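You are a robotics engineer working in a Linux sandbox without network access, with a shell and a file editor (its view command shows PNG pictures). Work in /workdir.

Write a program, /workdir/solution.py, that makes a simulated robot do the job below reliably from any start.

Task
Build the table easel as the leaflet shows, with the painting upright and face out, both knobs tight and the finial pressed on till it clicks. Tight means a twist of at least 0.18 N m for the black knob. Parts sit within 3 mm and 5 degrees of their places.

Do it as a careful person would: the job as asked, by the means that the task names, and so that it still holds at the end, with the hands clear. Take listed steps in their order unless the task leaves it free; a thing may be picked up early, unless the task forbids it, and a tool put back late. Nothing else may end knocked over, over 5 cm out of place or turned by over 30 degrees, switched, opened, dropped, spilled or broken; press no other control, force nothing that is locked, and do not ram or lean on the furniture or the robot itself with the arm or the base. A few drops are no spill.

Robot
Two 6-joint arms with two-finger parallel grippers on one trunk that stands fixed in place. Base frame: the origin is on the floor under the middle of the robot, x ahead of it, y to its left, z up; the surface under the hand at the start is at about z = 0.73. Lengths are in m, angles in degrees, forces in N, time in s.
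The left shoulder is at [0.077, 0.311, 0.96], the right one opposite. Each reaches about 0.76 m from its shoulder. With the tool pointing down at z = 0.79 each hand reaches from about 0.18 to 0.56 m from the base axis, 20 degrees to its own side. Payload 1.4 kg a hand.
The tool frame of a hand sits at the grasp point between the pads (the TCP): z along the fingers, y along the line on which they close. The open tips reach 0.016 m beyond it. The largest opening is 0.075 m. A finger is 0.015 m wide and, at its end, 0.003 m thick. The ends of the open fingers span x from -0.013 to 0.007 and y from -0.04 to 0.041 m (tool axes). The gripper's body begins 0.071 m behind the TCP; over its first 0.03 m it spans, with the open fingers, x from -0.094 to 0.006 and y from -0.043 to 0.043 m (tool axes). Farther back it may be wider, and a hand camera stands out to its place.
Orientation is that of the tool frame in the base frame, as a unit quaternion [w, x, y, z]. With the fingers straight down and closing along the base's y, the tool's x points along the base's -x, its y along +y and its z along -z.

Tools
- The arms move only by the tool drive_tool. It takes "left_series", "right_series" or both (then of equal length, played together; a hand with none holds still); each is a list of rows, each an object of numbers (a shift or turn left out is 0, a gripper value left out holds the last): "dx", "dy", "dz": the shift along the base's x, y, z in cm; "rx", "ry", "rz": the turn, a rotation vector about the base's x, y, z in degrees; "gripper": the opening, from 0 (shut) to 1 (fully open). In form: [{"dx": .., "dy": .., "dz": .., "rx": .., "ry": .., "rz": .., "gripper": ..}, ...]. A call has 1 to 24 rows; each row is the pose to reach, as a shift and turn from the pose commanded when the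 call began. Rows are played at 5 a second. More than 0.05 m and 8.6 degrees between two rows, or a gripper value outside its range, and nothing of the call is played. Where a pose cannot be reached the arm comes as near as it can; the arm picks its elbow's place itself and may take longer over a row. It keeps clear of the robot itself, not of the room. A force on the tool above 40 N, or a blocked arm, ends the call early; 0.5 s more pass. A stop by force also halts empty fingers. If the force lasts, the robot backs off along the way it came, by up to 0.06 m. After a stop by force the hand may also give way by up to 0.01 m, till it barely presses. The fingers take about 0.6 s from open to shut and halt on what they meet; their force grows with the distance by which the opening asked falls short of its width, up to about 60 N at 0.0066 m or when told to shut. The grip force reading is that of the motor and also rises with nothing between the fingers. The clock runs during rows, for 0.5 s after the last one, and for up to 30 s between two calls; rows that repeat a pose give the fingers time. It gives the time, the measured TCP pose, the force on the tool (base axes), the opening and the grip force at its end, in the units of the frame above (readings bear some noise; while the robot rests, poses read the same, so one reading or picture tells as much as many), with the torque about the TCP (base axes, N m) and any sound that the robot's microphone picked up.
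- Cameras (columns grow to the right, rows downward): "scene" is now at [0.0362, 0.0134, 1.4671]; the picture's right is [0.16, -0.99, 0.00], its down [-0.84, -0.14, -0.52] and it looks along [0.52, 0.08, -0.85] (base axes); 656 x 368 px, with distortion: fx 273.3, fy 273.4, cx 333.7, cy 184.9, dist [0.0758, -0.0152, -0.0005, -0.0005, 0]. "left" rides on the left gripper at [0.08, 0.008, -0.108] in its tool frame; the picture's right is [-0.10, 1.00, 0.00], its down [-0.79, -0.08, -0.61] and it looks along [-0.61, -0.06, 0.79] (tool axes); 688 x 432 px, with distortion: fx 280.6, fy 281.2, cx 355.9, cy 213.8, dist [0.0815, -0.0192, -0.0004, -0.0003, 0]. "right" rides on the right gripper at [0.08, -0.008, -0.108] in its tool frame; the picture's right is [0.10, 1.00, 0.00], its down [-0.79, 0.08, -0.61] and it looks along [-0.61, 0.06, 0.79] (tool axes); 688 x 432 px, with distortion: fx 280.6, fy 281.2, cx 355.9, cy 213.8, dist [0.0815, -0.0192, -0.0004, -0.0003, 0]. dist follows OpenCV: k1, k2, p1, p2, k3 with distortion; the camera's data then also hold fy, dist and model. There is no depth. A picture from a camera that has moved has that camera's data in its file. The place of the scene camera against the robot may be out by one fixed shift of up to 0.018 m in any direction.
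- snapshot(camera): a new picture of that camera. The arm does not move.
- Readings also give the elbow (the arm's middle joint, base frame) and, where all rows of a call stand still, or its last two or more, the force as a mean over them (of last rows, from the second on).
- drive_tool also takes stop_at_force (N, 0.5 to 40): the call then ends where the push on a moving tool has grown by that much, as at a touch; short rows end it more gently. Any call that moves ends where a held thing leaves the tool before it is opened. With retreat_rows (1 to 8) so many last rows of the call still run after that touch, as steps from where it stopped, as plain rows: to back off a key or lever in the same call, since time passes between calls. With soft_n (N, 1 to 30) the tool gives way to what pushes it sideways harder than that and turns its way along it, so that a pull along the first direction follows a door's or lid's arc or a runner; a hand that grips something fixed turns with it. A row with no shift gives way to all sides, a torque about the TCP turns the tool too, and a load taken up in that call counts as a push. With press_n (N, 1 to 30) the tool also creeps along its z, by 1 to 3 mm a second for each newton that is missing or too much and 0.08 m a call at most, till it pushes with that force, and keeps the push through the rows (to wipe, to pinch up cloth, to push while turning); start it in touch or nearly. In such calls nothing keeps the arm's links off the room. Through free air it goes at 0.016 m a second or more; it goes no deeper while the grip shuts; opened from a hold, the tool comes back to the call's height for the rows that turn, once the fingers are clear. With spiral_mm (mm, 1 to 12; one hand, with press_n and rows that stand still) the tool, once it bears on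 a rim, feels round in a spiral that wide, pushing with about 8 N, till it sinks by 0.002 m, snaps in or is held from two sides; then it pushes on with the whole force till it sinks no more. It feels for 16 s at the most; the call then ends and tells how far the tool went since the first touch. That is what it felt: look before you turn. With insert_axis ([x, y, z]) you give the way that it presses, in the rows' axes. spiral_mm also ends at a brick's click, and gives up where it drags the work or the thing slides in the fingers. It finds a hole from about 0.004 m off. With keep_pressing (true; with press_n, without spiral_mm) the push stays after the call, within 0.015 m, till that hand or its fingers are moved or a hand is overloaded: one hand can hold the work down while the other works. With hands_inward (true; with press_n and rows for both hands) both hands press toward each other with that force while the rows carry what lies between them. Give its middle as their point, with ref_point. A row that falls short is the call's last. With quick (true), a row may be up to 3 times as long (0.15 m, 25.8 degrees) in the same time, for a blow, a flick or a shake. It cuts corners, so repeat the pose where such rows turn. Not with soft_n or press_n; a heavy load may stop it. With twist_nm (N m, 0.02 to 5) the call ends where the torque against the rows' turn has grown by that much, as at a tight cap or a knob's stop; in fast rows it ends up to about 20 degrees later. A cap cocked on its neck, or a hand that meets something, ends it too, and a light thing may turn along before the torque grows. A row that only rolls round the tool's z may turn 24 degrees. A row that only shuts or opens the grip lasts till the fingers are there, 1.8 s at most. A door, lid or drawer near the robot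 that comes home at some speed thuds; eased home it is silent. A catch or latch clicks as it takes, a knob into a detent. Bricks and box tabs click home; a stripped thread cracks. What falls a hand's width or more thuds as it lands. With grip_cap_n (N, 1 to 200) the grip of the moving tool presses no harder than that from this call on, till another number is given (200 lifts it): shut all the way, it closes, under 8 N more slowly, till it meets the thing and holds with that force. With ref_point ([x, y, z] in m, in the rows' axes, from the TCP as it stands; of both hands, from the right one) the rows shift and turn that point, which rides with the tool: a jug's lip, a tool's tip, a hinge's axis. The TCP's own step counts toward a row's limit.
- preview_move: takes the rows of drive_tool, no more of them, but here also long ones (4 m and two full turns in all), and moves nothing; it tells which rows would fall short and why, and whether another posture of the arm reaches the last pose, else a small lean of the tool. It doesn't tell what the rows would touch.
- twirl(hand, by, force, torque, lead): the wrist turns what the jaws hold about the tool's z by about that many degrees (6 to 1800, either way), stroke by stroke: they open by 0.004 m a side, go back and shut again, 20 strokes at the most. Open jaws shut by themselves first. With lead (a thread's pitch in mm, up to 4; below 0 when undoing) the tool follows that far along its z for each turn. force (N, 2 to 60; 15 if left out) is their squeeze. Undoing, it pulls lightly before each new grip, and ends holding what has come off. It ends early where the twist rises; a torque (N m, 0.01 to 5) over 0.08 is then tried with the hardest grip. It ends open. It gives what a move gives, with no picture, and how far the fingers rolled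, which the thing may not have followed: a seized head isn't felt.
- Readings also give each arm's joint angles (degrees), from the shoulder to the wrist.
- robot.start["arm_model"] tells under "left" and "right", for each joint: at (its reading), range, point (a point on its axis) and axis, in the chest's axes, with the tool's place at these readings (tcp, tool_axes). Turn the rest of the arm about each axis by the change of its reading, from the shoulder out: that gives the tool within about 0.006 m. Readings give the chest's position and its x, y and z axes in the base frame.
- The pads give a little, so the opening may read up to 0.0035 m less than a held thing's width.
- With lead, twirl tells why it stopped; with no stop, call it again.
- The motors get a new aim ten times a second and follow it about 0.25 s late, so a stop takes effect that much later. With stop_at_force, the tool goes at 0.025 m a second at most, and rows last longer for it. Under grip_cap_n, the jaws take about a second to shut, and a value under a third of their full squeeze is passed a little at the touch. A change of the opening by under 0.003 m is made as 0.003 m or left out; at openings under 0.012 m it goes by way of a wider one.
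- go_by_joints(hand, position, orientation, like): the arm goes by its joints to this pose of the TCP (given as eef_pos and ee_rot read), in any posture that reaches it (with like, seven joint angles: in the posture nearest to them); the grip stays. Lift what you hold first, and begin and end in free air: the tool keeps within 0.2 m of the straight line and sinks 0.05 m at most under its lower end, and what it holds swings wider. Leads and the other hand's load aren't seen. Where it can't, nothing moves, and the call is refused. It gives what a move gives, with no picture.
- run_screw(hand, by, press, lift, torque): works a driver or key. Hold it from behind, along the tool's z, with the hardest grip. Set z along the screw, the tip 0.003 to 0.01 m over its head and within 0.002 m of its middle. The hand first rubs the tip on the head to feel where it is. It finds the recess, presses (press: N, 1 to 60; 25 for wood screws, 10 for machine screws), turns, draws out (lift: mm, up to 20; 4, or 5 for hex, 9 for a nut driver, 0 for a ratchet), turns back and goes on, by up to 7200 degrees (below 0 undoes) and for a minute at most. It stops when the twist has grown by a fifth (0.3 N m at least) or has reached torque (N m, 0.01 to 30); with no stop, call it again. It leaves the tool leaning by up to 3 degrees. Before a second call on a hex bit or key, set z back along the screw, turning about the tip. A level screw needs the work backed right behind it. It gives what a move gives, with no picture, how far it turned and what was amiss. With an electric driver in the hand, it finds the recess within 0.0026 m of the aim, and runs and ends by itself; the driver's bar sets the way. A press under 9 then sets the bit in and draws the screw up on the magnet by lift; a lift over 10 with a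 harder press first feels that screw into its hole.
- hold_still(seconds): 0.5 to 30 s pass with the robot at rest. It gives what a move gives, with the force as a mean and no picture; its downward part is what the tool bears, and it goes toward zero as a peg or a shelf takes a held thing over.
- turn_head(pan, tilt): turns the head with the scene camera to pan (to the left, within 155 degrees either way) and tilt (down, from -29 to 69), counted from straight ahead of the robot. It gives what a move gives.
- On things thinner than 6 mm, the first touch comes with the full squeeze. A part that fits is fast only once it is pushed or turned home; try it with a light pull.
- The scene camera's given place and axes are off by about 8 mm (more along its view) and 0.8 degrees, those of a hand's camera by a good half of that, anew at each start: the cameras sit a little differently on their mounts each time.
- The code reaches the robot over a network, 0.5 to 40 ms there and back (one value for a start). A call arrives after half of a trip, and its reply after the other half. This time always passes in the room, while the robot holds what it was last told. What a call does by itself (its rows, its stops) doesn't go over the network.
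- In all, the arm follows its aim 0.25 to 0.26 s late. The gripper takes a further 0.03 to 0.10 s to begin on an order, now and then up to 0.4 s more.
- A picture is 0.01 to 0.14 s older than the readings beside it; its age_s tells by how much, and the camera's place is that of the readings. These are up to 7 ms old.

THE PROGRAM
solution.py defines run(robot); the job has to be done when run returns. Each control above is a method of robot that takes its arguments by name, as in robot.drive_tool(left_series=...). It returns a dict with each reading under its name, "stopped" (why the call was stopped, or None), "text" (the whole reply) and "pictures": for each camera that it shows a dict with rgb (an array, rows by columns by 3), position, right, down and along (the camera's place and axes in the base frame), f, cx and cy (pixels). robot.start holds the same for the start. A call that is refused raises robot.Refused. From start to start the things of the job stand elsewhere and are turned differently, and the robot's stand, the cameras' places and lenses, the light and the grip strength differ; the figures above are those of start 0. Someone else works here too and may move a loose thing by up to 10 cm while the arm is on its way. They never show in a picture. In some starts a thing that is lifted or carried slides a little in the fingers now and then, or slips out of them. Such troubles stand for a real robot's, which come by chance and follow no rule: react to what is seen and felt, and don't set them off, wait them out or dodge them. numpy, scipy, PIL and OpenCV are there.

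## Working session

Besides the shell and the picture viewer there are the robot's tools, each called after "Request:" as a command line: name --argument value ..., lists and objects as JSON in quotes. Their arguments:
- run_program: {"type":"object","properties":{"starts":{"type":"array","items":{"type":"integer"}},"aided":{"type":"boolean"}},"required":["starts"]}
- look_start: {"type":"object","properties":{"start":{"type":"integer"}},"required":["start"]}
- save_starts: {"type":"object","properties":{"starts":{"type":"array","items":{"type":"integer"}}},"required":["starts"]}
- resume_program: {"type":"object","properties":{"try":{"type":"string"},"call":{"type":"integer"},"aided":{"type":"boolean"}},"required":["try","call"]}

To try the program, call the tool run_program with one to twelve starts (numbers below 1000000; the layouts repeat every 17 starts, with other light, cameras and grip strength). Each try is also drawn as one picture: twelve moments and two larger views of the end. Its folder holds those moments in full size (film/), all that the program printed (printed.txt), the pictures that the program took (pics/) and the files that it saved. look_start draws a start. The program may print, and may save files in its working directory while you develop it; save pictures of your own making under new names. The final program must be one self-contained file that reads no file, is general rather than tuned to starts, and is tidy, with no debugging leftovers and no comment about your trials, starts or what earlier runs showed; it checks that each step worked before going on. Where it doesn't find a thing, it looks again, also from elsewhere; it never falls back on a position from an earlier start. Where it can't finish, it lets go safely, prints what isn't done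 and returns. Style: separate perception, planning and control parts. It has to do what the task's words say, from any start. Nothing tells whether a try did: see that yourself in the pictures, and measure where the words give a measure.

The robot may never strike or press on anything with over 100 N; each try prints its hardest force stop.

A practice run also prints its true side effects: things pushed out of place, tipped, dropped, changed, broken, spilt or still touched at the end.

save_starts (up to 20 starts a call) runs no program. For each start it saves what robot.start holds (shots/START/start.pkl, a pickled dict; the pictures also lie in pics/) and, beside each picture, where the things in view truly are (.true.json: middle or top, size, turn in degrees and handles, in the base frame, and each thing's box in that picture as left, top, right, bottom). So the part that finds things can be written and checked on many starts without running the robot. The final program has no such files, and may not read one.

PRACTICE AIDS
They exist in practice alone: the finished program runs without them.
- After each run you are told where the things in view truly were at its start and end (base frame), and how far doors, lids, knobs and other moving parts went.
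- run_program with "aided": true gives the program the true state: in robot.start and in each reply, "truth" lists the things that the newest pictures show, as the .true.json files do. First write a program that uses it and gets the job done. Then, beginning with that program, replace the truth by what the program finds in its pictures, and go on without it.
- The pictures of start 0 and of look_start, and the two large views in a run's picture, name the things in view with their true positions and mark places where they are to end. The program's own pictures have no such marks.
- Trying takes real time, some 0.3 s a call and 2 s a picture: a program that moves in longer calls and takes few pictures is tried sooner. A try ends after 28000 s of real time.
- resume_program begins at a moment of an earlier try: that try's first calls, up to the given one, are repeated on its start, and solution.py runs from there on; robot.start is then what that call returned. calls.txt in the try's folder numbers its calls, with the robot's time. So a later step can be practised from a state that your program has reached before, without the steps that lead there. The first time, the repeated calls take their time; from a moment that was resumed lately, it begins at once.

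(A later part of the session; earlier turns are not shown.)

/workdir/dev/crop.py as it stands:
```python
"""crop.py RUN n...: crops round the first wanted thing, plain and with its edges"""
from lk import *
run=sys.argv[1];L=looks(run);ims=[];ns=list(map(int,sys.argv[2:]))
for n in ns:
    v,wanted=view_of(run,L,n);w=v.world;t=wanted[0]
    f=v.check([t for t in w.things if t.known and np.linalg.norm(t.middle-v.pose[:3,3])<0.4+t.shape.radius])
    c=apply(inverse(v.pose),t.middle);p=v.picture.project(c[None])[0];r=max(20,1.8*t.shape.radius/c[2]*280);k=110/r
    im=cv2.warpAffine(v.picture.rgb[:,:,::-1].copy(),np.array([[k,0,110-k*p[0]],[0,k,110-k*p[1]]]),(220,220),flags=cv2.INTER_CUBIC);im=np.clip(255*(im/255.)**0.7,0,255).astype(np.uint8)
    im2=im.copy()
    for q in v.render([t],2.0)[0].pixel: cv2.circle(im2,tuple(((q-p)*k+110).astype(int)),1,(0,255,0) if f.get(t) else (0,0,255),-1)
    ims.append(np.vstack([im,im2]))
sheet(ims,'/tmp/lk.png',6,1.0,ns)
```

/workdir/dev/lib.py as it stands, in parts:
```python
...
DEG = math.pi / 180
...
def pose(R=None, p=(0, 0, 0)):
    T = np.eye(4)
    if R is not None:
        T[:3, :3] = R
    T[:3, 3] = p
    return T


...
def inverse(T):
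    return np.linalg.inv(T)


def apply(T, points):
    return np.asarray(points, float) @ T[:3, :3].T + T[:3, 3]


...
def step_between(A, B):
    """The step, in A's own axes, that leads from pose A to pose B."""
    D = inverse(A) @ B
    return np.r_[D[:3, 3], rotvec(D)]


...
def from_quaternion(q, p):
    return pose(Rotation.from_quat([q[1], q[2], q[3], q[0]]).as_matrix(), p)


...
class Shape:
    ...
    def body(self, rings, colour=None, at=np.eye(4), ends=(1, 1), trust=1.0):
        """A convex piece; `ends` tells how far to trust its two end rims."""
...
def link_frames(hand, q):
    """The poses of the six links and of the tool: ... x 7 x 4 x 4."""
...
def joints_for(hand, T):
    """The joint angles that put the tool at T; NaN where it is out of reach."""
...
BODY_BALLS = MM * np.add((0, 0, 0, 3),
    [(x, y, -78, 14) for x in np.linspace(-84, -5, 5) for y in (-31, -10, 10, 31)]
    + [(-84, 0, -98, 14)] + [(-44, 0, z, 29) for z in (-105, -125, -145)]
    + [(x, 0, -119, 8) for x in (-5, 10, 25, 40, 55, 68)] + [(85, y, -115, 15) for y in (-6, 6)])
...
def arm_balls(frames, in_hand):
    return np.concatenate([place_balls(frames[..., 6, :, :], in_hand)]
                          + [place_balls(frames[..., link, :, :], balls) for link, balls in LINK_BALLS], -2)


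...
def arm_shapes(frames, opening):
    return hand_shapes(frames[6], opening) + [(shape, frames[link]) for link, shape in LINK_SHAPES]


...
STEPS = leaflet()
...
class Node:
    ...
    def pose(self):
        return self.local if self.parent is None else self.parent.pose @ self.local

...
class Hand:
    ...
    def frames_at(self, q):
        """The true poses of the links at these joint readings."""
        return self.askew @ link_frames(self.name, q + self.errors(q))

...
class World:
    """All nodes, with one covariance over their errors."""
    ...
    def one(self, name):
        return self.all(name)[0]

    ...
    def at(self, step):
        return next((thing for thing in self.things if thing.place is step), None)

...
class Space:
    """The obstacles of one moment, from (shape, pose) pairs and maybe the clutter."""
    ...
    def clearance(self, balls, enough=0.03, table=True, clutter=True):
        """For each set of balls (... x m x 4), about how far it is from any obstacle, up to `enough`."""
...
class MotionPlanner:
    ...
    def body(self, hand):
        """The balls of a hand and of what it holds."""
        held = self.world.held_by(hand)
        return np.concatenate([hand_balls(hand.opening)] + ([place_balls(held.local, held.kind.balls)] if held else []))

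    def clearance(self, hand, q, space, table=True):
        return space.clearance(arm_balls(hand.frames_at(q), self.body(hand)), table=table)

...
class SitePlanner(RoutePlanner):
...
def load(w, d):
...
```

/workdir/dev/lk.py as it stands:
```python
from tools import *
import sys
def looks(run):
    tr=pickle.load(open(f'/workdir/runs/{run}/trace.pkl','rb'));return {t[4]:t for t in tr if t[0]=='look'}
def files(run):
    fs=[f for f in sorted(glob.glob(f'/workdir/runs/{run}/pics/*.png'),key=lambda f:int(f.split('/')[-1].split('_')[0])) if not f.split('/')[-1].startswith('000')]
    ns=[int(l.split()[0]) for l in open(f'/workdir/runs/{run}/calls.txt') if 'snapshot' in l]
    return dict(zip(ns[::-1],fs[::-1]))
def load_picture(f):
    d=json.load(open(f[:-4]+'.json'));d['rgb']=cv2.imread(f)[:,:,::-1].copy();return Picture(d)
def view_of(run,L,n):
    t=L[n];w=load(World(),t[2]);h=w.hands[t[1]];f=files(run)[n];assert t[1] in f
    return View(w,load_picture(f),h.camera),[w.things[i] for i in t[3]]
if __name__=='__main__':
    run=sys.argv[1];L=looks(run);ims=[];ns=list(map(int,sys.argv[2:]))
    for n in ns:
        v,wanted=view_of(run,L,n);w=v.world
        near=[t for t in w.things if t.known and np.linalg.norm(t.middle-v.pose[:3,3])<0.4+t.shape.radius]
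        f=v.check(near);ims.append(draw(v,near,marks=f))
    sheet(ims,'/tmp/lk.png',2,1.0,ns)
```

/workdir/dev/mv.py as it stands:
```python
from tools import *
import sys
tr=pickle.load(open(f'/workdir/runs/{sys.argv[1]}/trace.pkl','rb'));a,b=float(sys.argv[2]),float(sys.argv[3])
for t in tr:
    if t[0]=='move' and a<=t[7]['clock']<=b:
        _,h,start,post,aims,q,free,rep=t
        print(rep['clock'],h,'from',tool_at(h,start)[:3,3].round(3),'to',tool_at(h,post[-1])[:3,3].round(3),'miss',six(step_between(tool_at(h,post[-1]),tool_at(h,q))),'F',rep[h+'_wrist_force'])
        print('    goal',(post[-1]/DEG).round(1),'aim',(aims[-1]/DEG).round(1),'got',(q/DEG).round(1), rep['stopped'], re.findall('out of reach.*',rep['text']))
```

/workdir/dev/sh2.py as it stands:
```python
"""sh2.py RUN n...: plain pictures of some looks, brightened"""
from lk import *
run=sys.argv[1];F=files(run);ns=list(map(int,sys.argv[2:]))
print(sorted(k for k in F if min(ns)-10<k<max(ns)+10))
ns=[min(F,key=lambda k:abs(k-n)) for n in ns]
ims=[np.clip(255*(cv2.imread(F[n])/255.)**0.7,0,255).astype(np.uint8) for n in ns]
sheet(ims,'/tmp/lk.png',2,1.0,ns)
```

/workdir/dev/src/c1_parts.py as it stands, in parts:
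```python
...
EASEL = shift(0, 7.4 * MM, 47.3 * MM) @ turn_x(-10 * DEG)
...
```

```bash
cd /workdir/runs; awk '$1>=722 && $1<=760' 035_start75/log.txt | cut -c1-190; cd ../dev; python mv.py 035_start75 725 744 | cut -c1-170; cat src/i_motion.py
```

```text
 727.3   move to -2.0: height 0.9 off [[-0.6, 0.6, -0.0], [-0.6, -0.1, -0.0]] rot [-0.4  0.5 -0.3] sd 1.07 F [-1.1, -5.9, 4.0] base [438.  65.] -168
 727.3   TRUE #366 [0.446, 0.071] -167.0 ('peg', [-65, 1, 22]) ('peg', [66, 1, 22])
 727.3   look right #366 9 bad: [] [('ledge', 0.58, '[-0.0 0.0 0.3|0.0 0.2 0.0]'), ('upright', None, '[-0.5 0.4 0.5|0.0 0.1 -0.1]'), ('upright', 0.67, '[-0.5 0.2 0.4|0.0 0.1 -0.1]')]
 727.3   seen height 0.9 off [[-0.2, 0.2, -0.0], [-0.2, -0.2, 0.0]] rot [-0.4  0.7 -0.2] sd 0.74 F [-1.1, -5.9, 4.0] base [439.  65.] -168
 732.9   TRUE #370 [0.446, 0.071] -167.0 ('peg', [66, 1, 22])
 732.9   look right #370 6 bad: ['peg'] [('ledge', 0.67, '[-0.8 -0.8 -0.1|-0.1 -0.2 -0.1]')]
 732.9   look left #371 6 bad: [] [('ledge', 0.87, '[0.0 -0.3 -0.2|0.2 0.0 0.0]')]
 732.9   placed [-1.0 0.2 0.1|-0.1 -0.2 -0.2] [-0.97 -0.16 -0.18]
 732.9 CHECKPOINT 371 ledge
 732.9 STEP painting
 732.9   head #372 14.0 [0.85]
 732.9  route painting 0.6 right goal [  6.  -0. 104.] [-0.5   0.   -0.87] [-0. -1.  0.] [0.438, 0.067, 0.822]
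 743.1   TRUE #374 [0.468, 0.067] -158.0 ('peg', [66, 1, 21])
 746.7   TRUE #376 [0.468, 0.067] -158.0
 746.7   look right #376 5 bad: [] [('painting', 0.92, '[-0.0 0.6 0.2|-0.1 -0.1 0.5]')]
 748.6   look right #378 5 bad: [] [('painting', 0.88, '[-0.4 0.2 0.3|0.1 0.2 -0.2]')]
 752.4   reach [-1.6 -0.3 -0.9|0.0 -0.2 0.2]
 756.1   reach [1.2 -0.2 -0.7|-0.0 -0.3 0.0]
 757.0   grip 0.0156 0.016 25.4
 759.4   look right #385 4 bad: [] [('painting', 0.82, '[-0.2 0.4 -0.0|0.2 -0.0 -0.2]')]
 759.4  route painting 0.4 right goal [  8.  -0. 104.] [-0.5  -0.   -0.86] [ 0. -1.  0.] [0.438, 0.067, 0.822]
 759.4 CHECKPOINT 385 holding painting
727.3 right from [0.38 0.02 1.  ] to [0.37 0.06 0.82] miss [-1.7 0.3 -0.3|0.0 -0.5 0.5] F [-1.1, -5.9, 4.0]
    goal [ 57.5  34.2 132.1 -49.8 123.8  30.3] aim [ 58.   35.2 131.  -52.  124.8  31.3] got [ 57.6  34.2 132.3 -50.4 124.1  30.5] None []
730.9 right from [0.38 0.06 0.82] to [0.34 0.05 0.84] miss [0.3 0.3 0.8|-0.1 -0.2 0.0] F [4.8, 3.2, -6.1]
    goal [ 61.9  27.1 138.5 -48.3 127.9  33.3] aim [ 62.5  25.7 139.2 -47.2 128.8  34.3] got [ 61.9  27.5 138.4 -48.9 128.   33.1] None []
732.9 right from [0.34 0.05 0.84] to [0.34 0.05 0.86] miss [-1.8 -1.5 1.5|0.2 -0.1 0.0] F [-0.4, -0.3, -6.5]
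    goal [ 61.9  23.  138.  -44.  127.9  33.1] aim [ 61.7  21.4 137.  -42.7 127.6  32.8] got [ 61.5  22.9 137.9 -43.9 127.8  32.9] None []
738.7 left from [0.45 0.1  1.  ] to [0.3  0.42 1.03] miss [7.1 -3.0 3.1|0.4 1.7 -0.0] F [0.7, -1.0, -1.5]
    goal [-23.2  -0.1  92.   78.1  90.1 -20.1] aim [-23.7  -1.3  92.9  79.1  90.8 -21. ] got [-22.9  -0.2  93.2  78.7  90.3 -19.9] None []
# ======================================================================
# Planning, part 2: paths, and places from which to look
# ======================================================================

PARKED = np.array([-23, 0, 92, 78, 90, -20]) * DEG
RAISED = np.array([0, -20, 85, 55, 90, 0]) * DEG
JOINT_REACH = np.array([0.45, 0.5, 0.4, 0.28, 0.22, 0.13])
LEEWAY = 18 * MM
CLOSE_RANGE, FAR_RANGE = (0.13, 0.27), (0.22, 0.42)


class Setback(Exception):
    """Something did not go as planned; the message tells what."""


class Stopped(Setback):
    """The robot has ended a call early."""


class OutOfReach(Setback):
    def __init__(self, thing):
        super().__init__(f"no hand can reach the {thing.place.name}")


class Missing(Setback):
    def __init__(self, thing, what="is not where it was"):
        super().__init__(f"the {thing.kind.name} {what}")
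        self.thing = thing


class Slipped(Missing):
    def __init__(self, thing):
        super().__init__(thing, "slipped out of the fingers")


def join_trees(ends, targets, advance):
    """Grows a tree of ways from each end toward the targets, till they meet; gives the whole way."""
    trees = [[[end]] for end in ends]

    def grow(tree, target):
        way = tree[np.linalg.norm(([way[-1] for way in tree] - target) * JOINT_REACH, axis=1).argmin()]
        tree.append(way + [advance(way[-1], target)])
        return tree[-1]

    for k, target in enumerate([ends[1], *targets]):
        first = grow(trees[k % 2], target)
        second = grow(trees[1 - k % 2], first[-1])
        if second[-1] is first[-1]:
            return (first + second[-2::-1])[::1 - 2 * (k % 2)]
    return None


def straightened(way, is_free):
    """Leaves out corners of a way, and draws the others in."""
    way = list(way)
    for share in (0.5, 0.25, 0.25, 0.0):
        k = 1
        while k < len(way) - 1:
            if is_free(way[k - 1], way[k + 1]):
                del way[k]
                continue
            for pull in ((way[k - 1] + way[k + 1]) / 2, way[k - 1], way[k + 1]) if share else ():
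                corner = way[k] + share * (pull - way[k])
                if is_free(way[k - 1], corner) and is_free(corner, way[k + 1]):
                    way[k] = corner
            k += 1
    return np.array(way)


class MotionPlanner:
    def __init__(self, world):
        self.world = world
        self.random = np.random.default_rng(0)

    def space(self, without=None, arm=None, more=()):
        """The room and all things at rest, maybe without one of them and with one arm and its load."""
        things = [thing for thing in self.world.things if thing.known and thing is not without and thing.holder in (None, arm)]
        placed = self.world.room + [(thing.shape, thing.pose) for thing in things] + list(more)
        return Space(placed + (arm_shapes(arm.frames, arm.opening) if arm else []), self.world.clutter)

    def body(self, hand):
        """The balls of a hand and of what it holds."""
        held = self.world.held_by(hand)
        return np.concatenate([hand_balls(hand.opening)] + ([place_balls(held.local, held.kind.balls)] if held else []))

    def clearance(self, hand, q, space, table=True):
        return space.clearance(arm_balls(hand.frames_at(q), self.body(hand)), table=table)

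    def detours(self, hand, start, goal, count):
        """Postures to go by: the two ends lifted and drawn back, and others between and around them."""
        normal = self.random.normal
        tools = tool_at(hand.name, np.array([start, goal]))[self.random.integers(2, size=count)]
        back = np.abs(normal(size=(count, 1))) * 0.06 * tools[:, :3, 2]
        aside = np.c_[normal(size=(count, 2)) * 0.04, np.abs(normal(size=count)) * 0.2]
        tools[:, :3, 3] += aside * self.random.random((count, 1)) - back
        between = start + self.random.random((count, 1)) * (goal - start)
        between += self.random.random((count, 1)) * (RAISED - between) * (0, 1, 1, 0.5, 0.5, 0) + normal(size=(count, 6)) * 18 * DEG
        postures = np.r_[joints_for(hand.name, tools), between]
        return self.random.permutation(postures[joint_room(postures) > 3 * DEG])

    def path(self, hand, goal):
        """Postures between which the arm can go straight to the goal, clear of everything, or None."""
        if not np.all(np.isfinite(goal)):
            raise Setback(f"the {hand.name} arm cannot reach that far")
        space = self.space(arm=self.world.other(hand))
        ends = np.array([hand.q, goal])
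        at_ends = self.clearance(hand, ends, space)

        def advance(a, b, leeway):
            """The farthest posture on the straight way from a to b that the arm gets to."""
            postures = np.linspace(a, b, 2 + int(np.abs(a - b) @ JOINT_REACH / 0.012))
            away = np.linalg.norm((postures[:, None] - ends) * JOINT_REACH, axis=2)
            needed = np.minimum((at_ends - 1.5 * MM + 5 * leeway * away).min(1), leeway)
            for k in range(0, len(postures), 14):
                blocked = self.clearance(hand, postures[k:k + 14], space) <= needed[k:k + 14]
                if blocked.any():
                    return postures[max(k + blocked.argmax() - 3, 0)]
            return b

        for count, leeway in ((40, 1.5 * LEEWAY), (150, LEEWAY), (200, 0.7 * LEEWAY), (300, 0.45 * LEEWAY)):
            way = join_trees(ends, self.detours(hand, *ends, count), functools.partial(advance, leeway=leeway))
            if way is not None:
                return straightened(way, lambda a, b: advance(a, b, leeway) is b)[1:]
        return None

    def way_out(self, hand, length):
        """The pose to which an open hand best draws back from what it has let go."""
        tool, space = hand.pose, self.space(arm=self.world.other(hand))
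        x, _, z = tool[:3, :3].T
        ways = unit([-z, -z + 0.5 * x, -z - 0.5 * x, -z + 0.6 * Z, -z + 2 * Z, Z])
        for share in (1, 0.7, 0.45):
            tools = np.array([[shift(*way * share * length * t) @ tool for t in (0.2, 0.4, 0.7, 1)] for way in ways])
            good = np.flatnonzero(joint_room(hand.rough_joints(tools)).min(1) > min(2 * DEG, joint_room(hand.q) - 0.7 * DEG))
            if len(good):
                gaps = space.clearance(arm_balls(hand.frames_for(tools[good]), self.body(hand)), 0.01)
                return tools[good[np.argmax(gaps.min(1) + 0.2 * gaps.mean(1) + 1.5 * MM * (good == 0))], -1]
        return tool

    def in_the_way(self, hand, tools):
        """Whether the other arm is too near to where this one would be with its tool at some poses."""
        other, frames = self.world.other(hand), hand.frames_for(np.array(tools))
        balls = arm_balls(frames[np.isfinite(frames).all((1, 2, 3))], self.body(hand))
        return Space(arm_shapes(other.frames, other.opening)).clearance(balls, table=False).min(initial=1) < LEEWAY

    def outlooks(self, hand, focus, space, distances, count):
        """Free postures, unlike each other, in which the hand's camera has the focus in plain sight."""
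        tries = 6000
        toward = unit(self.random.normal(size=(tries, 3)))
        toward[:, 2] = np.abs(toward[:, 2])
        distance = self.random.uniform(*distances, (tries, 1))
        aside = np.c_[self.random.uniform(-0.5, 0.5, tries), self.random.uniform(-0.5, -0.1, tries), np.ones(tries)]
        cameras = frame(-toward, self.random.normal(size=(tries, 3)), focus + toward * distance) @ inverse(frame(aside, X))
        postures = hand.rough_joints(cameras @ inverse(hand.camera.local))
        good = np.flatnonzero(joint_room(postures) > 5 * DEG)[:900]
        sight = focus + toward[good, None] * np.linspace(0.045, distance[good, 0], 10, axis=1)[..., None]
        good = good[space.clearance(np.concatenate([sight, np.zeros(sight.shape[:2] + (1,))], 2), clutter=False) > 3 * MM]
        good = good[self.clearance(hand, postures[good], space) > 1.4 * LEEWAY] if len(good) else good
        effort = distance[good, 0] + 0.05 * np.linalg.norm((postures[good] - hand.q) * JOINT_REACH, axis=1)
        return postures[good[distinct(toward[good], -effort, 0.3, count)]]

    def judge_view(self, hand, posture, judge):
        """What a judge makes of the view that a hand's camera would have in a posture, and a factor for the way there."""
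        now, hand.q = hand.q, posture
        view = View(self.world, hand.lens, hand.camera)
        view.aim(spread(0.7, 0.15))
        verdict, hand.q = judge(view), now
        return verdict, 1 + 0.3 * np.linalg.norm((posture - now) * JOINT_REACH)

    def best_outlook(self, hand, nodes, foci, doubt, space):
        """The posture whose picture of the nodes would leave the least doubt(covariance), and that doubt."""
        def rated(posture):
            return posture, math.prod(self.judge_view(hand, posture, lambda view: doubt(view.promise(nodes))))

        best = rated(hand.q)
        for focus, distances in itertools.product(foci, (CLOSE_RANGE, FAR_RANGE)):
            best = min([best, *map(rated, self.outlooks(hand, focus, space, distances, 14))], key=lambda pair: pair[1])
            if best[1] < 0.9 * MM:
                break
        return best

    def best_close_look(self, thing):
        """The hand and the new posture whose picture would best tell which way round a part lies, or None."""
        longest = np.diag(np.ptp(thing.shape.skin, axis=0))[np.ptp(thing.shape.skin, axis=0).argmax()]
        foci, best = apply(thing.pose, thing.shape.heart + np.outer((-0.45, 0, 0.45), longest)), (2.0, None)
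        for hand, focus in itertools.product(self.world.hands.values(), foci):
            for posture in self.outlooks(hand, focus, self.space(arm=self.world.other(hand)), CLOSE_RANGE, 8):
                amount, effort = self.judge_view(hand, posture, lambda view: view.telling(thing))
                best = max(best, (amount / effort * (effort > 1.03), (hand, posture)), key=lambda pair: pair[0])
        return best[1]

    def sight(self, lens, camera, unseen, points):
        """How well (0 to 1) a camera at that pose sees each point, and from which direction."""
        local = apply(inverse(camera), points)
        way, distance = unit(camera[:3, 3] - points), np.linalg.norm(local, axis=1)
        pixels = lens.project(local)
        seen = (local[:, 2] > 0.05) & lens.inside(pixels, 20) & ~unseen.take(lens.index_of(pixels))
        for thing in self.world.things:
            if thing.known and apply(thing.pose, thing.shape.corners)[:, 2].max() > TABLE_Z + 0.045:
                back = inverse(thing.pose)
                seen &= ~thing.shape.hides(apply(back, camera[:3, 3]), apply(back, points))
        return seen * np.clip(way[:, 2] / 0.8, 0, 1) * np.minimum(0.3 / distance, 1) ** 2, way

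    def best_overview(self, hand, points, shots):
        """The posture whose picture adds the most to what the shots show of some points, and how much that is."""
        earlier = [self.sight(shot.picture, shot.pose, shot.unseen, points) for shot in shots]
        fingers = grown(hand.lens.silhouette(hand_shapes(inverse(hand.camera.local), hand.opening)[:3]), 12)

        def gain(posture):
            quality, way = self.sight(hand.lens, hand.frames_at(posture)[6] @ hand.camera.local, fingers, points)
            for seen, before in earlier:
                quality = quality * (1 - seen * (0.5 + 0.5 * np.exp(-np.sum((way - before) ** 2, 1) / 0.4 ** 2)))
            return quality.sum() / (1 + 0.15 * np.linalg.norm((posture - hand.q) * JOINT_REACH))

        need = np.prod([1 - 0.6 * seen for seen, _ in earlier], 0) * np.exp(-np.linalg.norm(points - hand.shoulder.pose[:3, 3], axis=1) / 0.15)
        space = self.space(arm=self.world.other(hand))
        postures = [posture for focus in self.random.choice(points, 4, p=need / need.sum())
                    for posture in self.outlooks(hand, focus, space, FAR_RANGE, 30)]
        return max(((posture, gain(posture)) for posture in postures), key=lambda pair: pair[1], default=(None, 0.0))
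```

```bash
cd /workdir/dev; cat > pc1.py <<'E'
"""pc1.py RUN t: clearance along the move that ended at t"""
from lk import *
tr=pickle.load(open(f'/workdir/runs/{sys.argv[1]}/trace.pkl','rb'));T=float(sys.argv[2])
for t in tr:
    if t[0]=='look': last=t
    if t[0]=='move' and abs(t[7]['clock']-T)<0.11:
        w=load(World(),last[2]);h=w.hands[t[1]];P=SitePlanner(w)
        sp=Space([(x.shape,x.pose) for x in w.things if x.known and x.place])
        print('opening',h.opening,t[7][t[1]+'_grip_width'])
        for q,a in list(zip(t[3],t[4]))[:int(sys.argv[3])]:
            balls=arm_balls(h.frames_at(q),P.body(h));g=sp.clearance(balls[:,None],table=False);k=g.argmin()
            print((q/DEG).round(),(h.frames_at(q)[6][:3,3]*1e3).round(),'gap %.1f'%(g[k]*1e3),(apply(inverse(h.frames_at(q)[6]),balls[k,:3])*1e3).round(),(balls[k,:3]*1e3).round())
E
python pc1.py 035_start75 746.7 26; sed -n '372,378p' ../runs/035_start75/calls.txt | cut -c1-150; python sh2.py 035_start75 370 371
```

```text
opening 0.0575 0.0285
[ 62.  23. 138. -44. 128.  33.] [340.  36. 854.] gap 8.4 [ -5. -30.  15.] [362.  10. 848.]
[ 61.  23. 138. -43. 127.  33.] [344.  35. 856.] gap 8.3 [ -0. -30.  15.] [363.  10. 845.]
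[ 60.  22. 137. -42. 127.  32.] [349.  34. 858.] gap 10.0 [  5. -30.  15.] [367.   9. 843.]
[ 60.  22. 136. -42. 126.  32.] [351.  33. 859.] gap 10.6 [  5. -30.  15.] [368.   9. 844.]
[ 59.  21. 135. -39. 125.  31.] [357.  32. 866.] gap 11.8 [  5. -30.  15.] [374.   7. 850.]
[ 56.  18. 133. -33. 122.  29.] [371.  27. 884.] gap 16.3 [ -5. -30.  15.] [393.   1. 878.]
[ 53.  15. 131. -28. 120.  28.] [382.  20. 902.] gap 19.4 [-84. -10. -78.] [ 352.  -14. 1007.]
[ 53.  14. 130. -27. 119.  27.] [386.  18. 907.] gap 18.0 [ 5. 30. 15.] [390.  52. 901.]
[ 52.  13. 129. -24. 118.  27.] [389.  19. 915.] gap 18.3 [-64. -10. -78.] [ 351.  -15. 1003.]
[ 50.  10. 126. -18. 115.  28.] [396.  18. 939.] gap 20.2 [  5. -30.  15.] [413.  -7. 923.]
[ 48.   6. 121.  -9. 111.  29.] [403.  12. 976.] gap 19.6 [ -0. -30.  15.] [422. -12. 963.]
[ 46.   3. 118.  -4. 109.  29.] [405.   7. 998.] gap 22.4 [  5. -30.  15.] [422. -17. 980.]
[ 46.   3. 117.  -3. 108.  29.] [ 405.    5. 1005.] gap 25.4 [  5. -30.  15.] [422. -18. 986.]
[ 44.   3. 116.  -1. 107.  29.] [ 412.   -2. 1007.] gap 23.5 [-0. 30. 15.] [ 418.   31. 1008.]
[ 40.   3. 114.   1. 105.  27.] [ 428.  -22. 1013.] gap 19.5 [ 5. 30. 15.] [ 433.   12. 1009.]
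[ 35.   3. 110.   6. 102.  25.] [ 452.  -54. 1021.] gap 30.0 [-5. 30. 15.] [ 462.  -21. 1025.]
[ 29.   3. 107.  10.  99.  22.] [ 471.  -88. 1031.] gap 30.0 [-5. 30. 15.] [ 482.  -56. 1035.]
[ 23.   3. 103.  15.  95.  20.] [ 486. -125. 1042.] gap 30.0 [-5. 30. 15.] [ 499.  -93. 1044.]
[ 17.   4. 100.  19.  92.  17.] [ 497. -163. 1052.] gap 30.0 [-5. 30. 15.] [ 511. -132. 1054.]
[11.  4. 97. 23. 89. 15.] [ 504. -200. 1063.] gap 30.0 [-5. 30. 15.] [ 518. -169. 1065.]
[ 8.  4. 95. 26. 87. 14.] [ 505. -222. 1069.] gap 30.0 [-5. 30. 15.] [ 521. -192. 1071.]
[ 7.  4. 94. 26. 86. 13.] [ 506. -228. 1071.] gap 30.0 [-5. 30. 15.] [ 521. -198. 1073.]
[ 7.  5. 95. 26. 86. 13.] [ 507. -232. 1063.] gap 30.0 [-5. 30. 15.] [ 523. -202. 1063.]
[ 6.  7. 96. 26. 86. 11.] [ 511. -242. 1040.] gap 30.0 [-5. 30. 15.] [ 527. -211. 1039.]
[ 4. 10. 97. 25. 86.  8.] [ 514. -258. 1004.] gap 30.0 [-5. 30. 15.] [ 530. -227. 1001.]
[ 2. 14. 99. 24. 86.  6.] [ 514. -274.  968.] gap 30.0 [-5. 30. 15.] [ 529. -243.  962.]
372 733.3 s snapshot
373 738.7 s drive_tool
374 743.1 s drive_tool
375 746.7 s drive_tool
376 746.7 s snapshot
377 748.6 s drive_tool
378 748.7 s snapshot
[363, 364, 366, 370, 371, 372, 376, 378]
```

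View /tmp/lk.png

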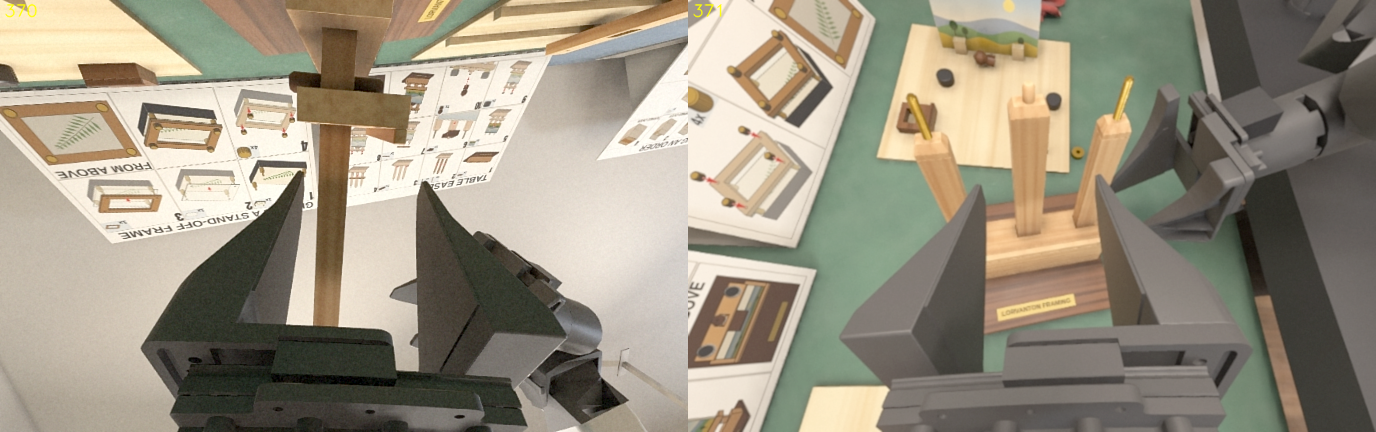

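```bash
cd /workdir/runs; awk '$1>=2290' 035_start75/log.txt | grep -v -E "TRUE|head|STEP|out of reach" | cut -c1-190 | head -16; cd ../dev; python mv.py 035_start75 2318 2326 | cut -c1-170; cd ../runs;  awk '$1>=1725 && $1<=1817' 035_start75/log.txt | grep -v -E "TRUE|head|look" | cut -c1-140 | head -40
```

```text
2290.4   move to 23.0: height 25.9 off [[-0.9, 0.4, -0.0]] rot [ 0.1  0.3 -0.1] sd 1.59 F [2.0, -0.4, 4.1] base [460.  60.] -160
2290.4   look right #1066 9 bad: ['finial'] [('finial', 0.0, '[-0.0 -0.0 -0.0|0.0 0.0 0.0]'), ('mast', 0.92, '[1.2 -0.8 -0.8|0.0 -0.1 0.2]')]
2290.4   seen height 26.6 off [[-1.5, 1.3, -0.0]] rot [ 0.1  0.5 -0.3] sd 1.38 F [2.0, -0.4, 4.1] base [460.  60.] -160
2290.4   outlook 1.38 -> 0.45
2294.5   look left #1068 8 bad: [] [('finial', 0.65, '[0.3 0.3 3.1|2.6 -2.7 0.2]'), ('mast', 0.82, '[0.0 -0.6 -1.0|-0.1 -0.1 0.1]')]
2294.5   seen height 30.9 off [[-0.8, 2.0, -0.0]] rot [ 2.8 -2.  -0.2] sd 1.92 F [1.6, -1.0, 3.2] base [460.  60.] -160
2294.5   outlook 1.92 -> 0.81
2300.3   look left #1070 9 bad: [] [('finial', 0.72, '[0.7 -0.2 -0.6|0.8 -1.3 0.3]'), ('mast', 0.9, '[0.3 -0.8 -0.7|-0.1 -0.0 -0.0]')]
2300.3   seen height 31.0 off [[-0.3, 2.2, -0.0]] rot [ 3.6 -3.3  0.1] sd 1.13 F [1.1, -0.9, 4.0] base [460.  60.] -160
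2300.3   outlook 1.13 -> 0.61
2305.5   look left #1072 8 bad: [] [('finial', 0.69, '[1.8 1.7 0.3|4.3 -4.0 -0.1]'), ('mast', 0.77, '[0.8 -0.3 -0.4|-0.0 -0.1 0.0]')]
2305.5   seen height 31.8 off [[1.5, 4.2, -0.0]] rot [ 7.9 -7.1 -0.1] sd 1.08 F [0.7, -0.5, 3.3] base [460.  60.] -160
2307.9   move to 17.0: height 18.8 off [[-0.5, -1.8, 0.0]] rot [0.  0.1 0.3] sd 1.30 F [0.6, -0.9, 4.4] base [460.  60.] -160
2309.8   move to 7.0: height 10.8 off [[-0.6, -0.3, 0.0]] rot [-0.1  0.6  0.1] sd 1.31 F [1.5, -0.7, 4.6] base [460.  60.] -160
2309.8   look right #1075 10 bad: ['finial'] [('finial', 0.0, '[-0.0 -0.1 -0.0|0.0 0.0 0.0]'), ('mast', 0.76, '[0.3 -0.1 -0.7|0.1 -0.1 0.2]')]
2309.8   look left #1076 8 bad: [] [('finial', 0.89, '[2.6 2.9 0.7|5.2 -7.6 -0.5]'), ('mast', 0.85, '[0.2 0.0 -0.2|-0.0 -0.0 0.0]')]
2319.5 right from [0.47 0.01 1.  ] to [0.47 0.01 1.01] miss [12.7 -4.8 -0.5|1.7 4.0 4.0] F [-7.9, -5.1, 7.2]
    goal [ 23.7  36.1 125.7 -98.7  51.5  22.8] aim [  24.1   37.4  124.8 -100.    52.4   23.7] got [ 23.7  35.1 125.2 -91.8  51.4  23.4] None []
2321.3 right from [0.48 0.01 1.  ] to [0.47 0.01 1.  ] miss [1.3 -5.3 3.3|1.9 -0.5 -0.1] F [3.2, 1.4, -2.3]
    goal [ 22.8  30.2 126.2 -83.4  47.1  16.9] aim [ 22.3  28.3 126.5 -82.6  46.2  15.8] got [ 23.3  30.8 125.7 -83.3  49.6  16.5] None []
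2324.7 right from [0.48 0.01 1.  ] to [0.48 0.   1.02] miss [-1.1 1.2 -0.5|-0.2 -0.1 -0.1] F [-1.8, 1.7, -6.8]
    goal [ 22.6  26.7 124.9 -78.5  48.9  16.9] aim [ 22.1  24.8 123.9 -77.7  48.   17.7] got [ 22.6  26.5 125.1 -78.8  48.7  17. ] None []
1726.4   stroke -20 [-0.5 -1.1 -0.7|0.3 -0.1 0.6] T 0.19 0.0265
1729.0   stroke -20 [-0.5 -2.2 -0.6|0.7 -0.4 0.8] T 0.32 0.0265
1730.7   stroke -2 [-0.7 -1.6 -0.8|0.6 -0.5 0.8] T 0.29 0.0265
1732.5   stroke -2 [3.1 -2.3 2.5|0.2 -0.5 1.0] T 0.29 0.0265
1735.8   seen height 4.3 off [[-0.5, -1.7, 0.0]] rot [ 0.1  0.3 -0.3] sd 1.17 F [-7.0, -0.2, -1.5] base [462.  64.] -160
1740.5   seen height 4.0 off [[-0.1, -0.7, 0.0]] rot [-0.   0.5 -0.5] sd 0.74 F [2.0, -0.3, 1.2] base [462.  63.] -160
1746.1   seen height 3.4 off [[-0.2, -0.7, 0.0]] rot [ 0.2  0.3 -0.5] sd 0.50 F [1.7, -0.7, 0.1] base [461.  62.] -160
1746.1 SETBACK the left arm cannot reach that far
1746.1 STEP left knob
1746.1 CHECKPOINT 837 threaded
1746.1 spins [-352.5 -420. ] right tilt 45.00000000000001 [ 5.    5.   10.83]
1755.9   seen height 3.2 off [[-0.1, -0.3, 0.0]] rot [ 0.1  0.3 -0.4] sd 0.39 F [-10.0, -7.1, -4.3] base [461.  62.] -159
1761.0   stroke 37 [-1.3 1.3 -2.2|-0.1 -0.3 -0.3] T -0.09 0.0396
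1761.0   seen height 3.2 off [[-0.1, -0.3, 0.0]] rot [ 0.1  0.3 -0.4] sd 0.39 F [-17.0, -4.8, -6.3] base [461.  62.] -159
1762.3   STOP right stopped in row 4 (right hand): the torque grew by the amount asked; the commanded pose is now the measured one None [ 25
1763.8    the right arm was stopped: stopped in row 4 (right hand): the torque grew by the amount asked; the commanded pose is now the measu
1765.6   stroke -2 [1.9 1.1 -2.0|0.2 -0.3 0.9] T 0.35 0.027
1767.5   stroke -2 [2.3 0.8 -2.1|0.2 0.1 0.8] T 0.39 0.027
1769.3   stroke -2 [2.6 1.4 -2.2|0.3 0.1 1.1] T 0.37 0.027
1771.2   stroke -3 [2.2 1.4 -2.2|0.2 0.0 1.2] T 0.45 0.027
1774.5   seen height 3.1 off [[-0.1, -0.3, 0.0]] rot [-0.   0.5 -0.5] sd 0.40 F [13.9, 6.0, 3.8] base [461.  62.] -161
1774.5 SETBACK the left knob binds above its seat
1774.5 STEP left knob
1774.5 CHECKPOINT 853 threaded
1774.5 spins [  0.  -67.5] left tilt 52.5 [ 7.13 -1.91  9.88]
1783.8   seen height 2.9 off [[-0.1, -0.3, 0.0]] rot [-0.2  0.4 -0.4] sd 0.33 F [-10.3, 6.8, -4.5] base [461.  60.] -161
1788.8   stroke 30 [1.1 0.9 -0.9|-0.0 -0.3 -0.2] T -0.17 0.0395
1788.8   seen height 2.9 off [[-0.1, -0.3, 0.0]] rot [-0.2  0.4 -0.4] sd 0.33 F [-11.0, 11.3, -5.8] base [461.  60.] -161
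1790.7   STOP left stopped in row 5 (left hand): the torque grew by the amount asked; the commanded pose is now the measured one None [ 34.7
1792.2    the left arm was stopped: stopped in row 5 (left hand): the torque grew by the amount asked; the commanded pose is now the measure
1793.9   stroke -2 [0.5 -2.0 -1.3|0.6 -0.1 1.8] T 0.46 0.0268
1797.5   seen height 2.7 off [[-0.1, -0.2, 0.0]] rot [-0.1  0.5 -0.4] sd 0.32 F [10.6, -6.9, 3.2] base [461.  60.] -160
1797.5 SETBACK the left knob binds above its seat
1797.5 STEP left knob
1797.5 CHECKPOINT 866 threaded
1797.5 spins [ -7.5 -67.5] left tilt 82.5 [ 1.86 -1.86  3.3 ]
1802.3   seen height 2.7 off [[-0.1, -0.2, 0.0]] rot [-0.1  0.5 -0.4] sd 0.32 F [0.9, -1.3, 4.1] base [461.  60.] -160
1806.6   stroke 14 [-0.4 1.9 1.2|0.0 0.3 -0.1] T -0.14 0.0398
1806.6   seen height 2.7 off [[-0.1, -0.2, 0.0]] rot [-0.1  0.5 -0.4] sd 0.32 F [8.1, -3.3, -0.3] base [461.  60.] -160
1808.2   STOP left stopped in row 6 (left hand): the torque grew by the amount asked; the commanded pose is now the measured one None [ 25.7
```

```bash
cd /workdir/dev; cat > bl1.py <<'E'
"""bl1.py RUN: believed misplacements at the checkpoints"""
from lk import *
for f in sorted(glob.glob(f'/workdir/runs/{sys.argv[1]}/cp*.pkl'))[int(sys.argv[2])::int(sys.argv[3])]:
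    w=load(World(),pickle.load(open(f,'rb'))['world']);b=w.one('base')
    print(f[-8:-4],'%.1f'%(b.pose[2,3]*1e3),' '.join('%s %.1f'%(''.join(x[:2] for x in t.place.name.split()),step_between(b.pose@EASEL@t.place.place,t.pose)[2]*1e3) for st in STEPS[1:] for t in [w.at(st)] if t and t.known))
E
python bl1.py 035_start75 4 3; cd ../runs; awk '$1>=2255 && $1<2290' 035_start75/log.txt | grep -v -E "TRUE|head|STEP|out of reach" | cut -c1-170 | tail -12;  awk '$1>=900 && $1<1122' 035_start75/log.txt | grep -E "move to|worked|route" | cut -c1-120 | head -12; cd ../dev; sed -n '/def make_finial/,/^$/p' src/c1_parts.py; python crop.py 035_start75 1056 1058 1063 1066 1068 1076
```

```text
0155 730.3 ma 0.7
0210 730.3 ma 1.1 leup 0.2 riup 0.5
0287 730.3 ma 0.6 leup 0.2 riup 0.3 lepe -0.6
0371 730.3 ma 0.3 leup 0.2 riup 0.4 lepe -0.1 ripe 0.7 le 0.1
0463 730.2 ma -0.1 leup 0.1 riup 0.1 lepe -0.1 ripe 0.7 le 0.1 pa -0.8
0576 730.2 ma 0.6 leup 0.5 riup -0.1 lepe -0.1 ripe 0.7 le 0.1 pa -1.7 ho -0.3 ra -0.1
0619 730.2 ma -0.1 leup -0.5 riup -0.1 lepe -0.1 ripe 0.7 le 0.0 pa -1.6 ho -1.0 ra -0.2 leco -0.3
0701 730.2 ma 0.1 leup -0.2 riup -0.1 lepe 0.6 ripe 1.4 le -0.1 pa -1.3 ho -0.4 ra 0.2 leco -0.0 rico 0.0
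0853 730.2 ma 2.0 leup -0.5 riup -0.1 lepe 0.6 ripe 1.4 le -0.1 pa -0.5 ho 1.0 ra 1.9 leco 1.1 rico 1.2 lekn 2.6
0916 730.2 ma 1.2 leup 0.8 riup -0.1 lepe 1.2 ripe -0.3 le -0.3 pa -0.2 ho 0.5 ra 1.2 leco 0.9 rico 1.1 lekn 1.4
1037 730.2 ma 0.8 leup 0.6 riup 0.4 lepe 1.1 ripe -0.3 le -0.3 pa -0.5 ho 0.2 ra 0.9 leco 0.6 rico 0.8 lekn 1.0 rikn 1.1
2256.3 LOOK AT right peg True False [0.25 0.4  0.42]
2263.8   look right #1052 2 bad: [] [('finial', 0.88, '[-0.6 0.1 0.4|0.1 0.0 0.0]')]
2263.8   examine finial 89.3
2263.8   leads finial [15.]
2263.8  route finial 4.3 right goal [ 0. 12. 11.] [ 0.   -0.99 -0.13] [ 1.  0. -0.] [0.476, 0.017, 0.983]
2273.0   look right #1055 2 bad: [] [('finial', 0.8, '[-0.1 -0.1 0.3|-0.1 0.0 0.1]')]
2275.0   look right #1057 2 bad: [] [('finial', 0.82, '[-0.8 -0.2 0.8|-0.1 -0.2 -0.3]')]
2278.6   reach [-0.5 0.8 0.8|-0.1 -0.1 -0.4]
2279.6   grip 0.0168 0.018000000000000002 50.3
2281.7   look right #1062 2 bad: ['finial'] [('finial', 0.0, '[0.0 -0.2 0.0|-0.0 -0.0 0.0]')]
2281.7  route finial 2.5 right goal [-0. 12. 11.] [-0.   -0.99 -0.13] [ 1.  0. -0.] [0.476, 0.017, 0.983]
2281.7 CHECKPOINT 1062 holding finial
 920.8  route holder 0.6 left goal [-0.  0.  4.] [ 0.    0.79 -0.62] [-1.  0. -0.] [0.473, 0.029, 0.926]
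 930.2   move to 81.0: height 79.5 off [[1.0, 0.9, -0.0]] rot [-0.4 -0.2 -0.2] sd 1.07 F [12.2, -6.4, 4.6] base [460.  6
 937.2   move to 75.0: height 74.5 off [[0.9, -0.5, 0.0]] rot [-0.1 -0.  -0.1] sd 0.50 F [11.3, -6.4, 4.4] base [460.  6
 939.1   move to 62.0: height 60.9 off [[0.5, -0.5, 0.0]] rot [-0.   0.2  0. ] sd 0.64 F [11.0, -6.4, 3.2] base [460.  6
 942.2   move to -2.0: height -0.6 off [[0.4, 0.5, -0.0]] rot [ 0.1  0.  -0.3] sd 0.74 F [5.6, -5.1, 1.1] base [460.  61
 946.0  route rail 4.3 left other hand [-7. -0.  4.] [ 0.61  0.   -0.79] [-0.  1. -0.] [0.289, 0.081, 0.919]
 976.5  route rail 3.7 left other hand [-7.  0.  3.] [ 0.61  0.   -0.79] [-0.  1. -0.] [0.288, 0.08, 0.919]
 999.6  route rail 0.3 right goal [43. -0. -6.] [-1.  0. -0.] [-0. -1.  0.] [0.476, 0.021, 0.968]
1009.2   move to 43.0: height 43.1 off [[-0.6, -1.2, 0.0], [-0.6, -0.7, 0.0]] rot [-0.1 -0.3  0.2] sd 1.12 F [1.5, -1.0,
1011.3   move to 37.0: height 37.9 off [[-0.9, 0.5, -0.0], [-0.9, -0.1, -0.0]] rot [-0.2  0.2 -0.3] sd 0.54 F [2.1, -1.9
1013.2   move to 24.0: height 24.7 off [[0.5, -1.2, 0.0], [0.5, -0.9, 0.0]] rot [-0.1 -0.1  0.1] sd 0.67 F [1.2, -0.7, 3
1015.6   move to -2.0: height 1.2 off [[0.0, -0.6, 0.0], [0.0, -0.8, 0.0]] rot [-0.2  0.5 -0.1] sd 0.71 F [1.9, -1.2, 4.
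def make_finial():
    shape = Shape().lathe([(0, 18), (11.6, 18), (13.9, 13.9)], colour="walnut", ends=(1, 0))
    shape.lathe([(13.9, 13.9), (22, 23.4), (27.2, 23.4), (30.6, 19.7), (36.8, 4.3)], colour="walnut", ends=(0, 1))
    return Kind("finial", shape, rests=[np.eye(4), turn_x(82 * DEG)],
                is_round=True, grips=[((0, 0, 24.5), X, 23.6, 0), ((0, 0, 6), X, 18, 0.2)], mass=0.01, steady=2)
Traceback (most recent call last):
  File "/workdir/dev/crop.py", line 5, in <module>
    v,wanted=view_of(run,L,n);w=v.world;t=wanted[0]
             ~~~~~~~^^^^^^^^^
  File "/workdir/dev/lk.py", line 12, in view_of
    t=L[n];w=load(World(),t[2]);h=w.hands[t[1]];f=files(run)[n];assert t[1] in f
      ~^^^
KeyError: 1056
```

```bash
cd /workdir/dev; python crop.py 035_start75 1057 1062 1066 1068 1072 1076; awk '$1>=1013 && $1<1122' ../runs/035_start75/log.txt | grep -E "seen|worked" | cut -c1-32 | awk '{printf "%s %s %s %s; ", $2,$3,$4,$5}'
```

```text
seen height 24.5 off; seen height 1.3 off; worked 3 height -0.5; seen height 3.1 off; worked 5 height -1.5; seen height 7.6 off; worked 5 height -0.7; seen height 6.1 off; worked 8 height -4.6; seen height 5.1 off; seen height 5.4 off; worked 8 height -4.8; seen height 3.2 off; worked 12 height -7.5; seen height 4.3 off; seen height 4.4 off; worked 12 height -8.8; seen height 5.6 off; worked 16 height -13.3; seen height 9.8 off; worked 16 height -12.6; seen height 7.1 off; worked 0 height 1.2; 
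```

View /tmp/lk.png

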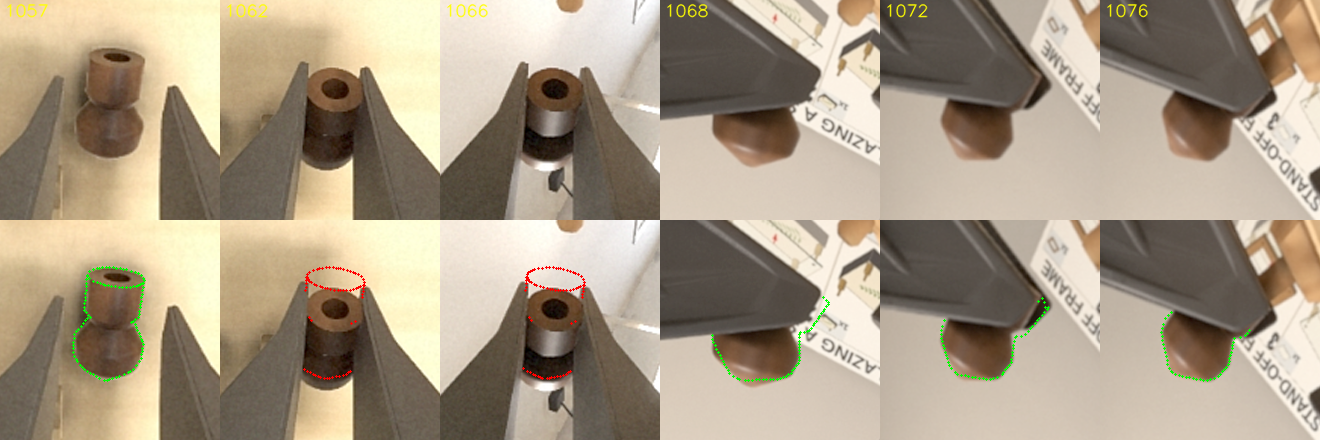

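```bash
cd /workdir/runs; awk '/STEP ledge/{f=1} /STEP painting/{f=0} f' 035_start83/log.txt | grep -E "route|STOP|grip|RESYNC" | sed -E 's/out of reach, approached as far as the arm can//; s/the arm would meet the other arm//' | cut -c1-220; cd ../dev; cat > aa1.py <<'E'
"""aa1.py RUN...: the modelled gap between the arms after each move"""
from lk import *
for run in sys.argv[1:]:
    tr=pickle.load(open(f'/workdir/runs/{run}/trace.pkl','rb'));o=[]
    for t in tr:
        if t[0]!='move': continue
        r=t[7];F={h:link_frames(h,joints_for(h,from_quaternion(r[h+'_ee_rot'],r[h+'_eef_pos']))) for h in('left','right')}
        if np.linalg.norm(F['left'][6][:3,3]-F['right'][6][:3,3])>0.35: continue
        b=arm_balls(F['left'],BODY_BALLS);g=Space(arm_shapes(F['right'],0.03)[2:]).clearance(b[:,None],0.1,table=False)
        o.append((round(float(g.min())*1e3),r['clock'],int(g.argmin()),'meet' in r['text']))
    print(run,sorted(o)[:5],[x for x in o if x[3]])
E
python aa1.py 035_start83 035_start82 035_start75 034_start76 034_start80 033_start60
```

```text
 815.9  route ledge 9.5 left other hand [-7. -8. 11.] [ 0.71  0.   -0.71] [-0.  1. -0.] [0.459, -0.211, 1.016]
 847.5   grip 0.0498 0.05 56.8
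 849.7  route ledge 7.1 left other hand [-21.  -8.   7.] [ 0.7  -0.03 -0.71] [ 0.03  1.   -0.01] [0.298, -0.255, 0.921]
 873.9   grip 0.0136 0.014 56.8
 877.5  route ledge 3.7 right other hand [38.  7.  7.] [-0.26 -0.96  0.  ] [0. 0. 1.] [0.578, 0.108, 0.942]
 893.1   STOP left None rm can: row 4 (row 4: ; short by 0.037 m and 4.0 degrees) [ 43.72  20.92 109.22  -3.6   37.04  -5.22] [10.29 18.56 95.43 -0.97 30.5  54.99]
 893.9  route ledge 3.9 right other hand [38.  7.  7.] [-0.27 -0.96  0.  ] [0.01 0.   1.  ] [0.371, 0.002, 1.096]
 895.3   STOP left None rm can: row 2 (row 2: ; short by 0.014 m and 2.0 degrees) [ 43.79  20.92 109.16  -3.51  37.18  -5.25] [ 26.08  -8.64  95.52  48.66  66.77 -18.99]
 896.1  route ledge 3.9 right other hand [38.  7.  7.] [-0.27 -0.96  0.  ] [0.01 0.   1.  ] [0.371, 0.002, 1.096]
 897.8   STOP left None rm can: row 2 (row 2: ; short by 0.012 m and 2.0 degrees) [ 43.73  21.   109.05  -3.44  37.02  -5.63] [ 27.34  -5.3   92.77  25.17  54.18 -17.18]
 898.5  route ledge 3.9 right other hand [38.  7.  7.] [-0.27 -0.96  0.  ] [0.01 0.   1.  ] [0.371, 0.002, 1.096]
 900.1   STOP left None rm can: row 3 (row 3: ; short by 0.013 m and 4.0 degrees) [ 43.46  19.83 108.94  -2.65  38.    -4.13] [ 31.74  -7.05 106.31  42.5   59.56  22.8 ]
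 900.8  route ledge 3.9 right other hand [38.  7.  7.] [-0.27 -0.96  0.  ] [0.01 0.   1.  ] [0.371, 0.002, 1.096]
 902.1   STOP left None rm can: row 1 (row 1: ; short by 0.007 m and 1.0 degrees) [ 43.51  19.86 108.94  -2.59  37.99  -4.13] [ 23.34  -1.16 103.65  21.47  61.71  -5.23]
 902.9  route ledge 3.9 right other hand [38.  7.  7.] [-0.27 -0.96  0.  ] [0.01 0.   1.  ] [0.371, 0.002, 1.096]
 904.0   STOP left None rm can: row 1 (row 1: ; short by 0.007 m and 1.0 degrees) [ 43.5   19.89 108.83  -2.42  37.96  -4.29] [ 25.09  -1.43  92.43  23.59  58.83 -12.33]
 904.8  route ledge 3.9 right other hand [38.  7.  7.] [-0.27 -0.96  0.  ] [0.01 0.   1.  ] [0.371, 0.002, 1.096]
 927.2   grip 0.0203 0.0206 56.9
 930.5  route ledge 0.5 left goal [  5. -33.  10.] [-0.5   0.87  0.  ] [-0.  0. -1.] [0.398, 0.138, 0.804]
035_start83 [(7, 1000.0, 43, False), (8, 504.4, 2, False), (8, 988.6, 43, False), (9, 993.4, 43, False), (11, 500.2, 20, False)] []
035_start82 [(11, 613.7, 44, False), (12, 527.0, 44, False), (13, 611.4, 44, False), (18, 609.3, 44, False), (22, 607.4, 44, False)] []
035_start75 [(20, 510.5, 44, False), (20, 1401.5, 30, False), (21, 1397.8, 30, False), (22, 705.5, 31, False), (22, 789.2, 1, False)] []
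034_start76 [(27, 1199.4, 19, False), (29, 1195.9, 19, False), (30, 831.7, 36, False), (30, 1194.2, 19, False), (30, 1206.7, 19, False)] []
034_start80 [(13, 960.6, 34, False), (16, 897.3, 34, False), (17, 474.1, 42, False), (18, 468.1, 42, False), (18, 472.1, 42, False)] []
033_start60 [(17, 707.9, 31, False), (18, 705.9, 31, False), (26, 703.9, 31, False), (30, 249.5, 3, False), (30, 701.8, 31, False)] []
```

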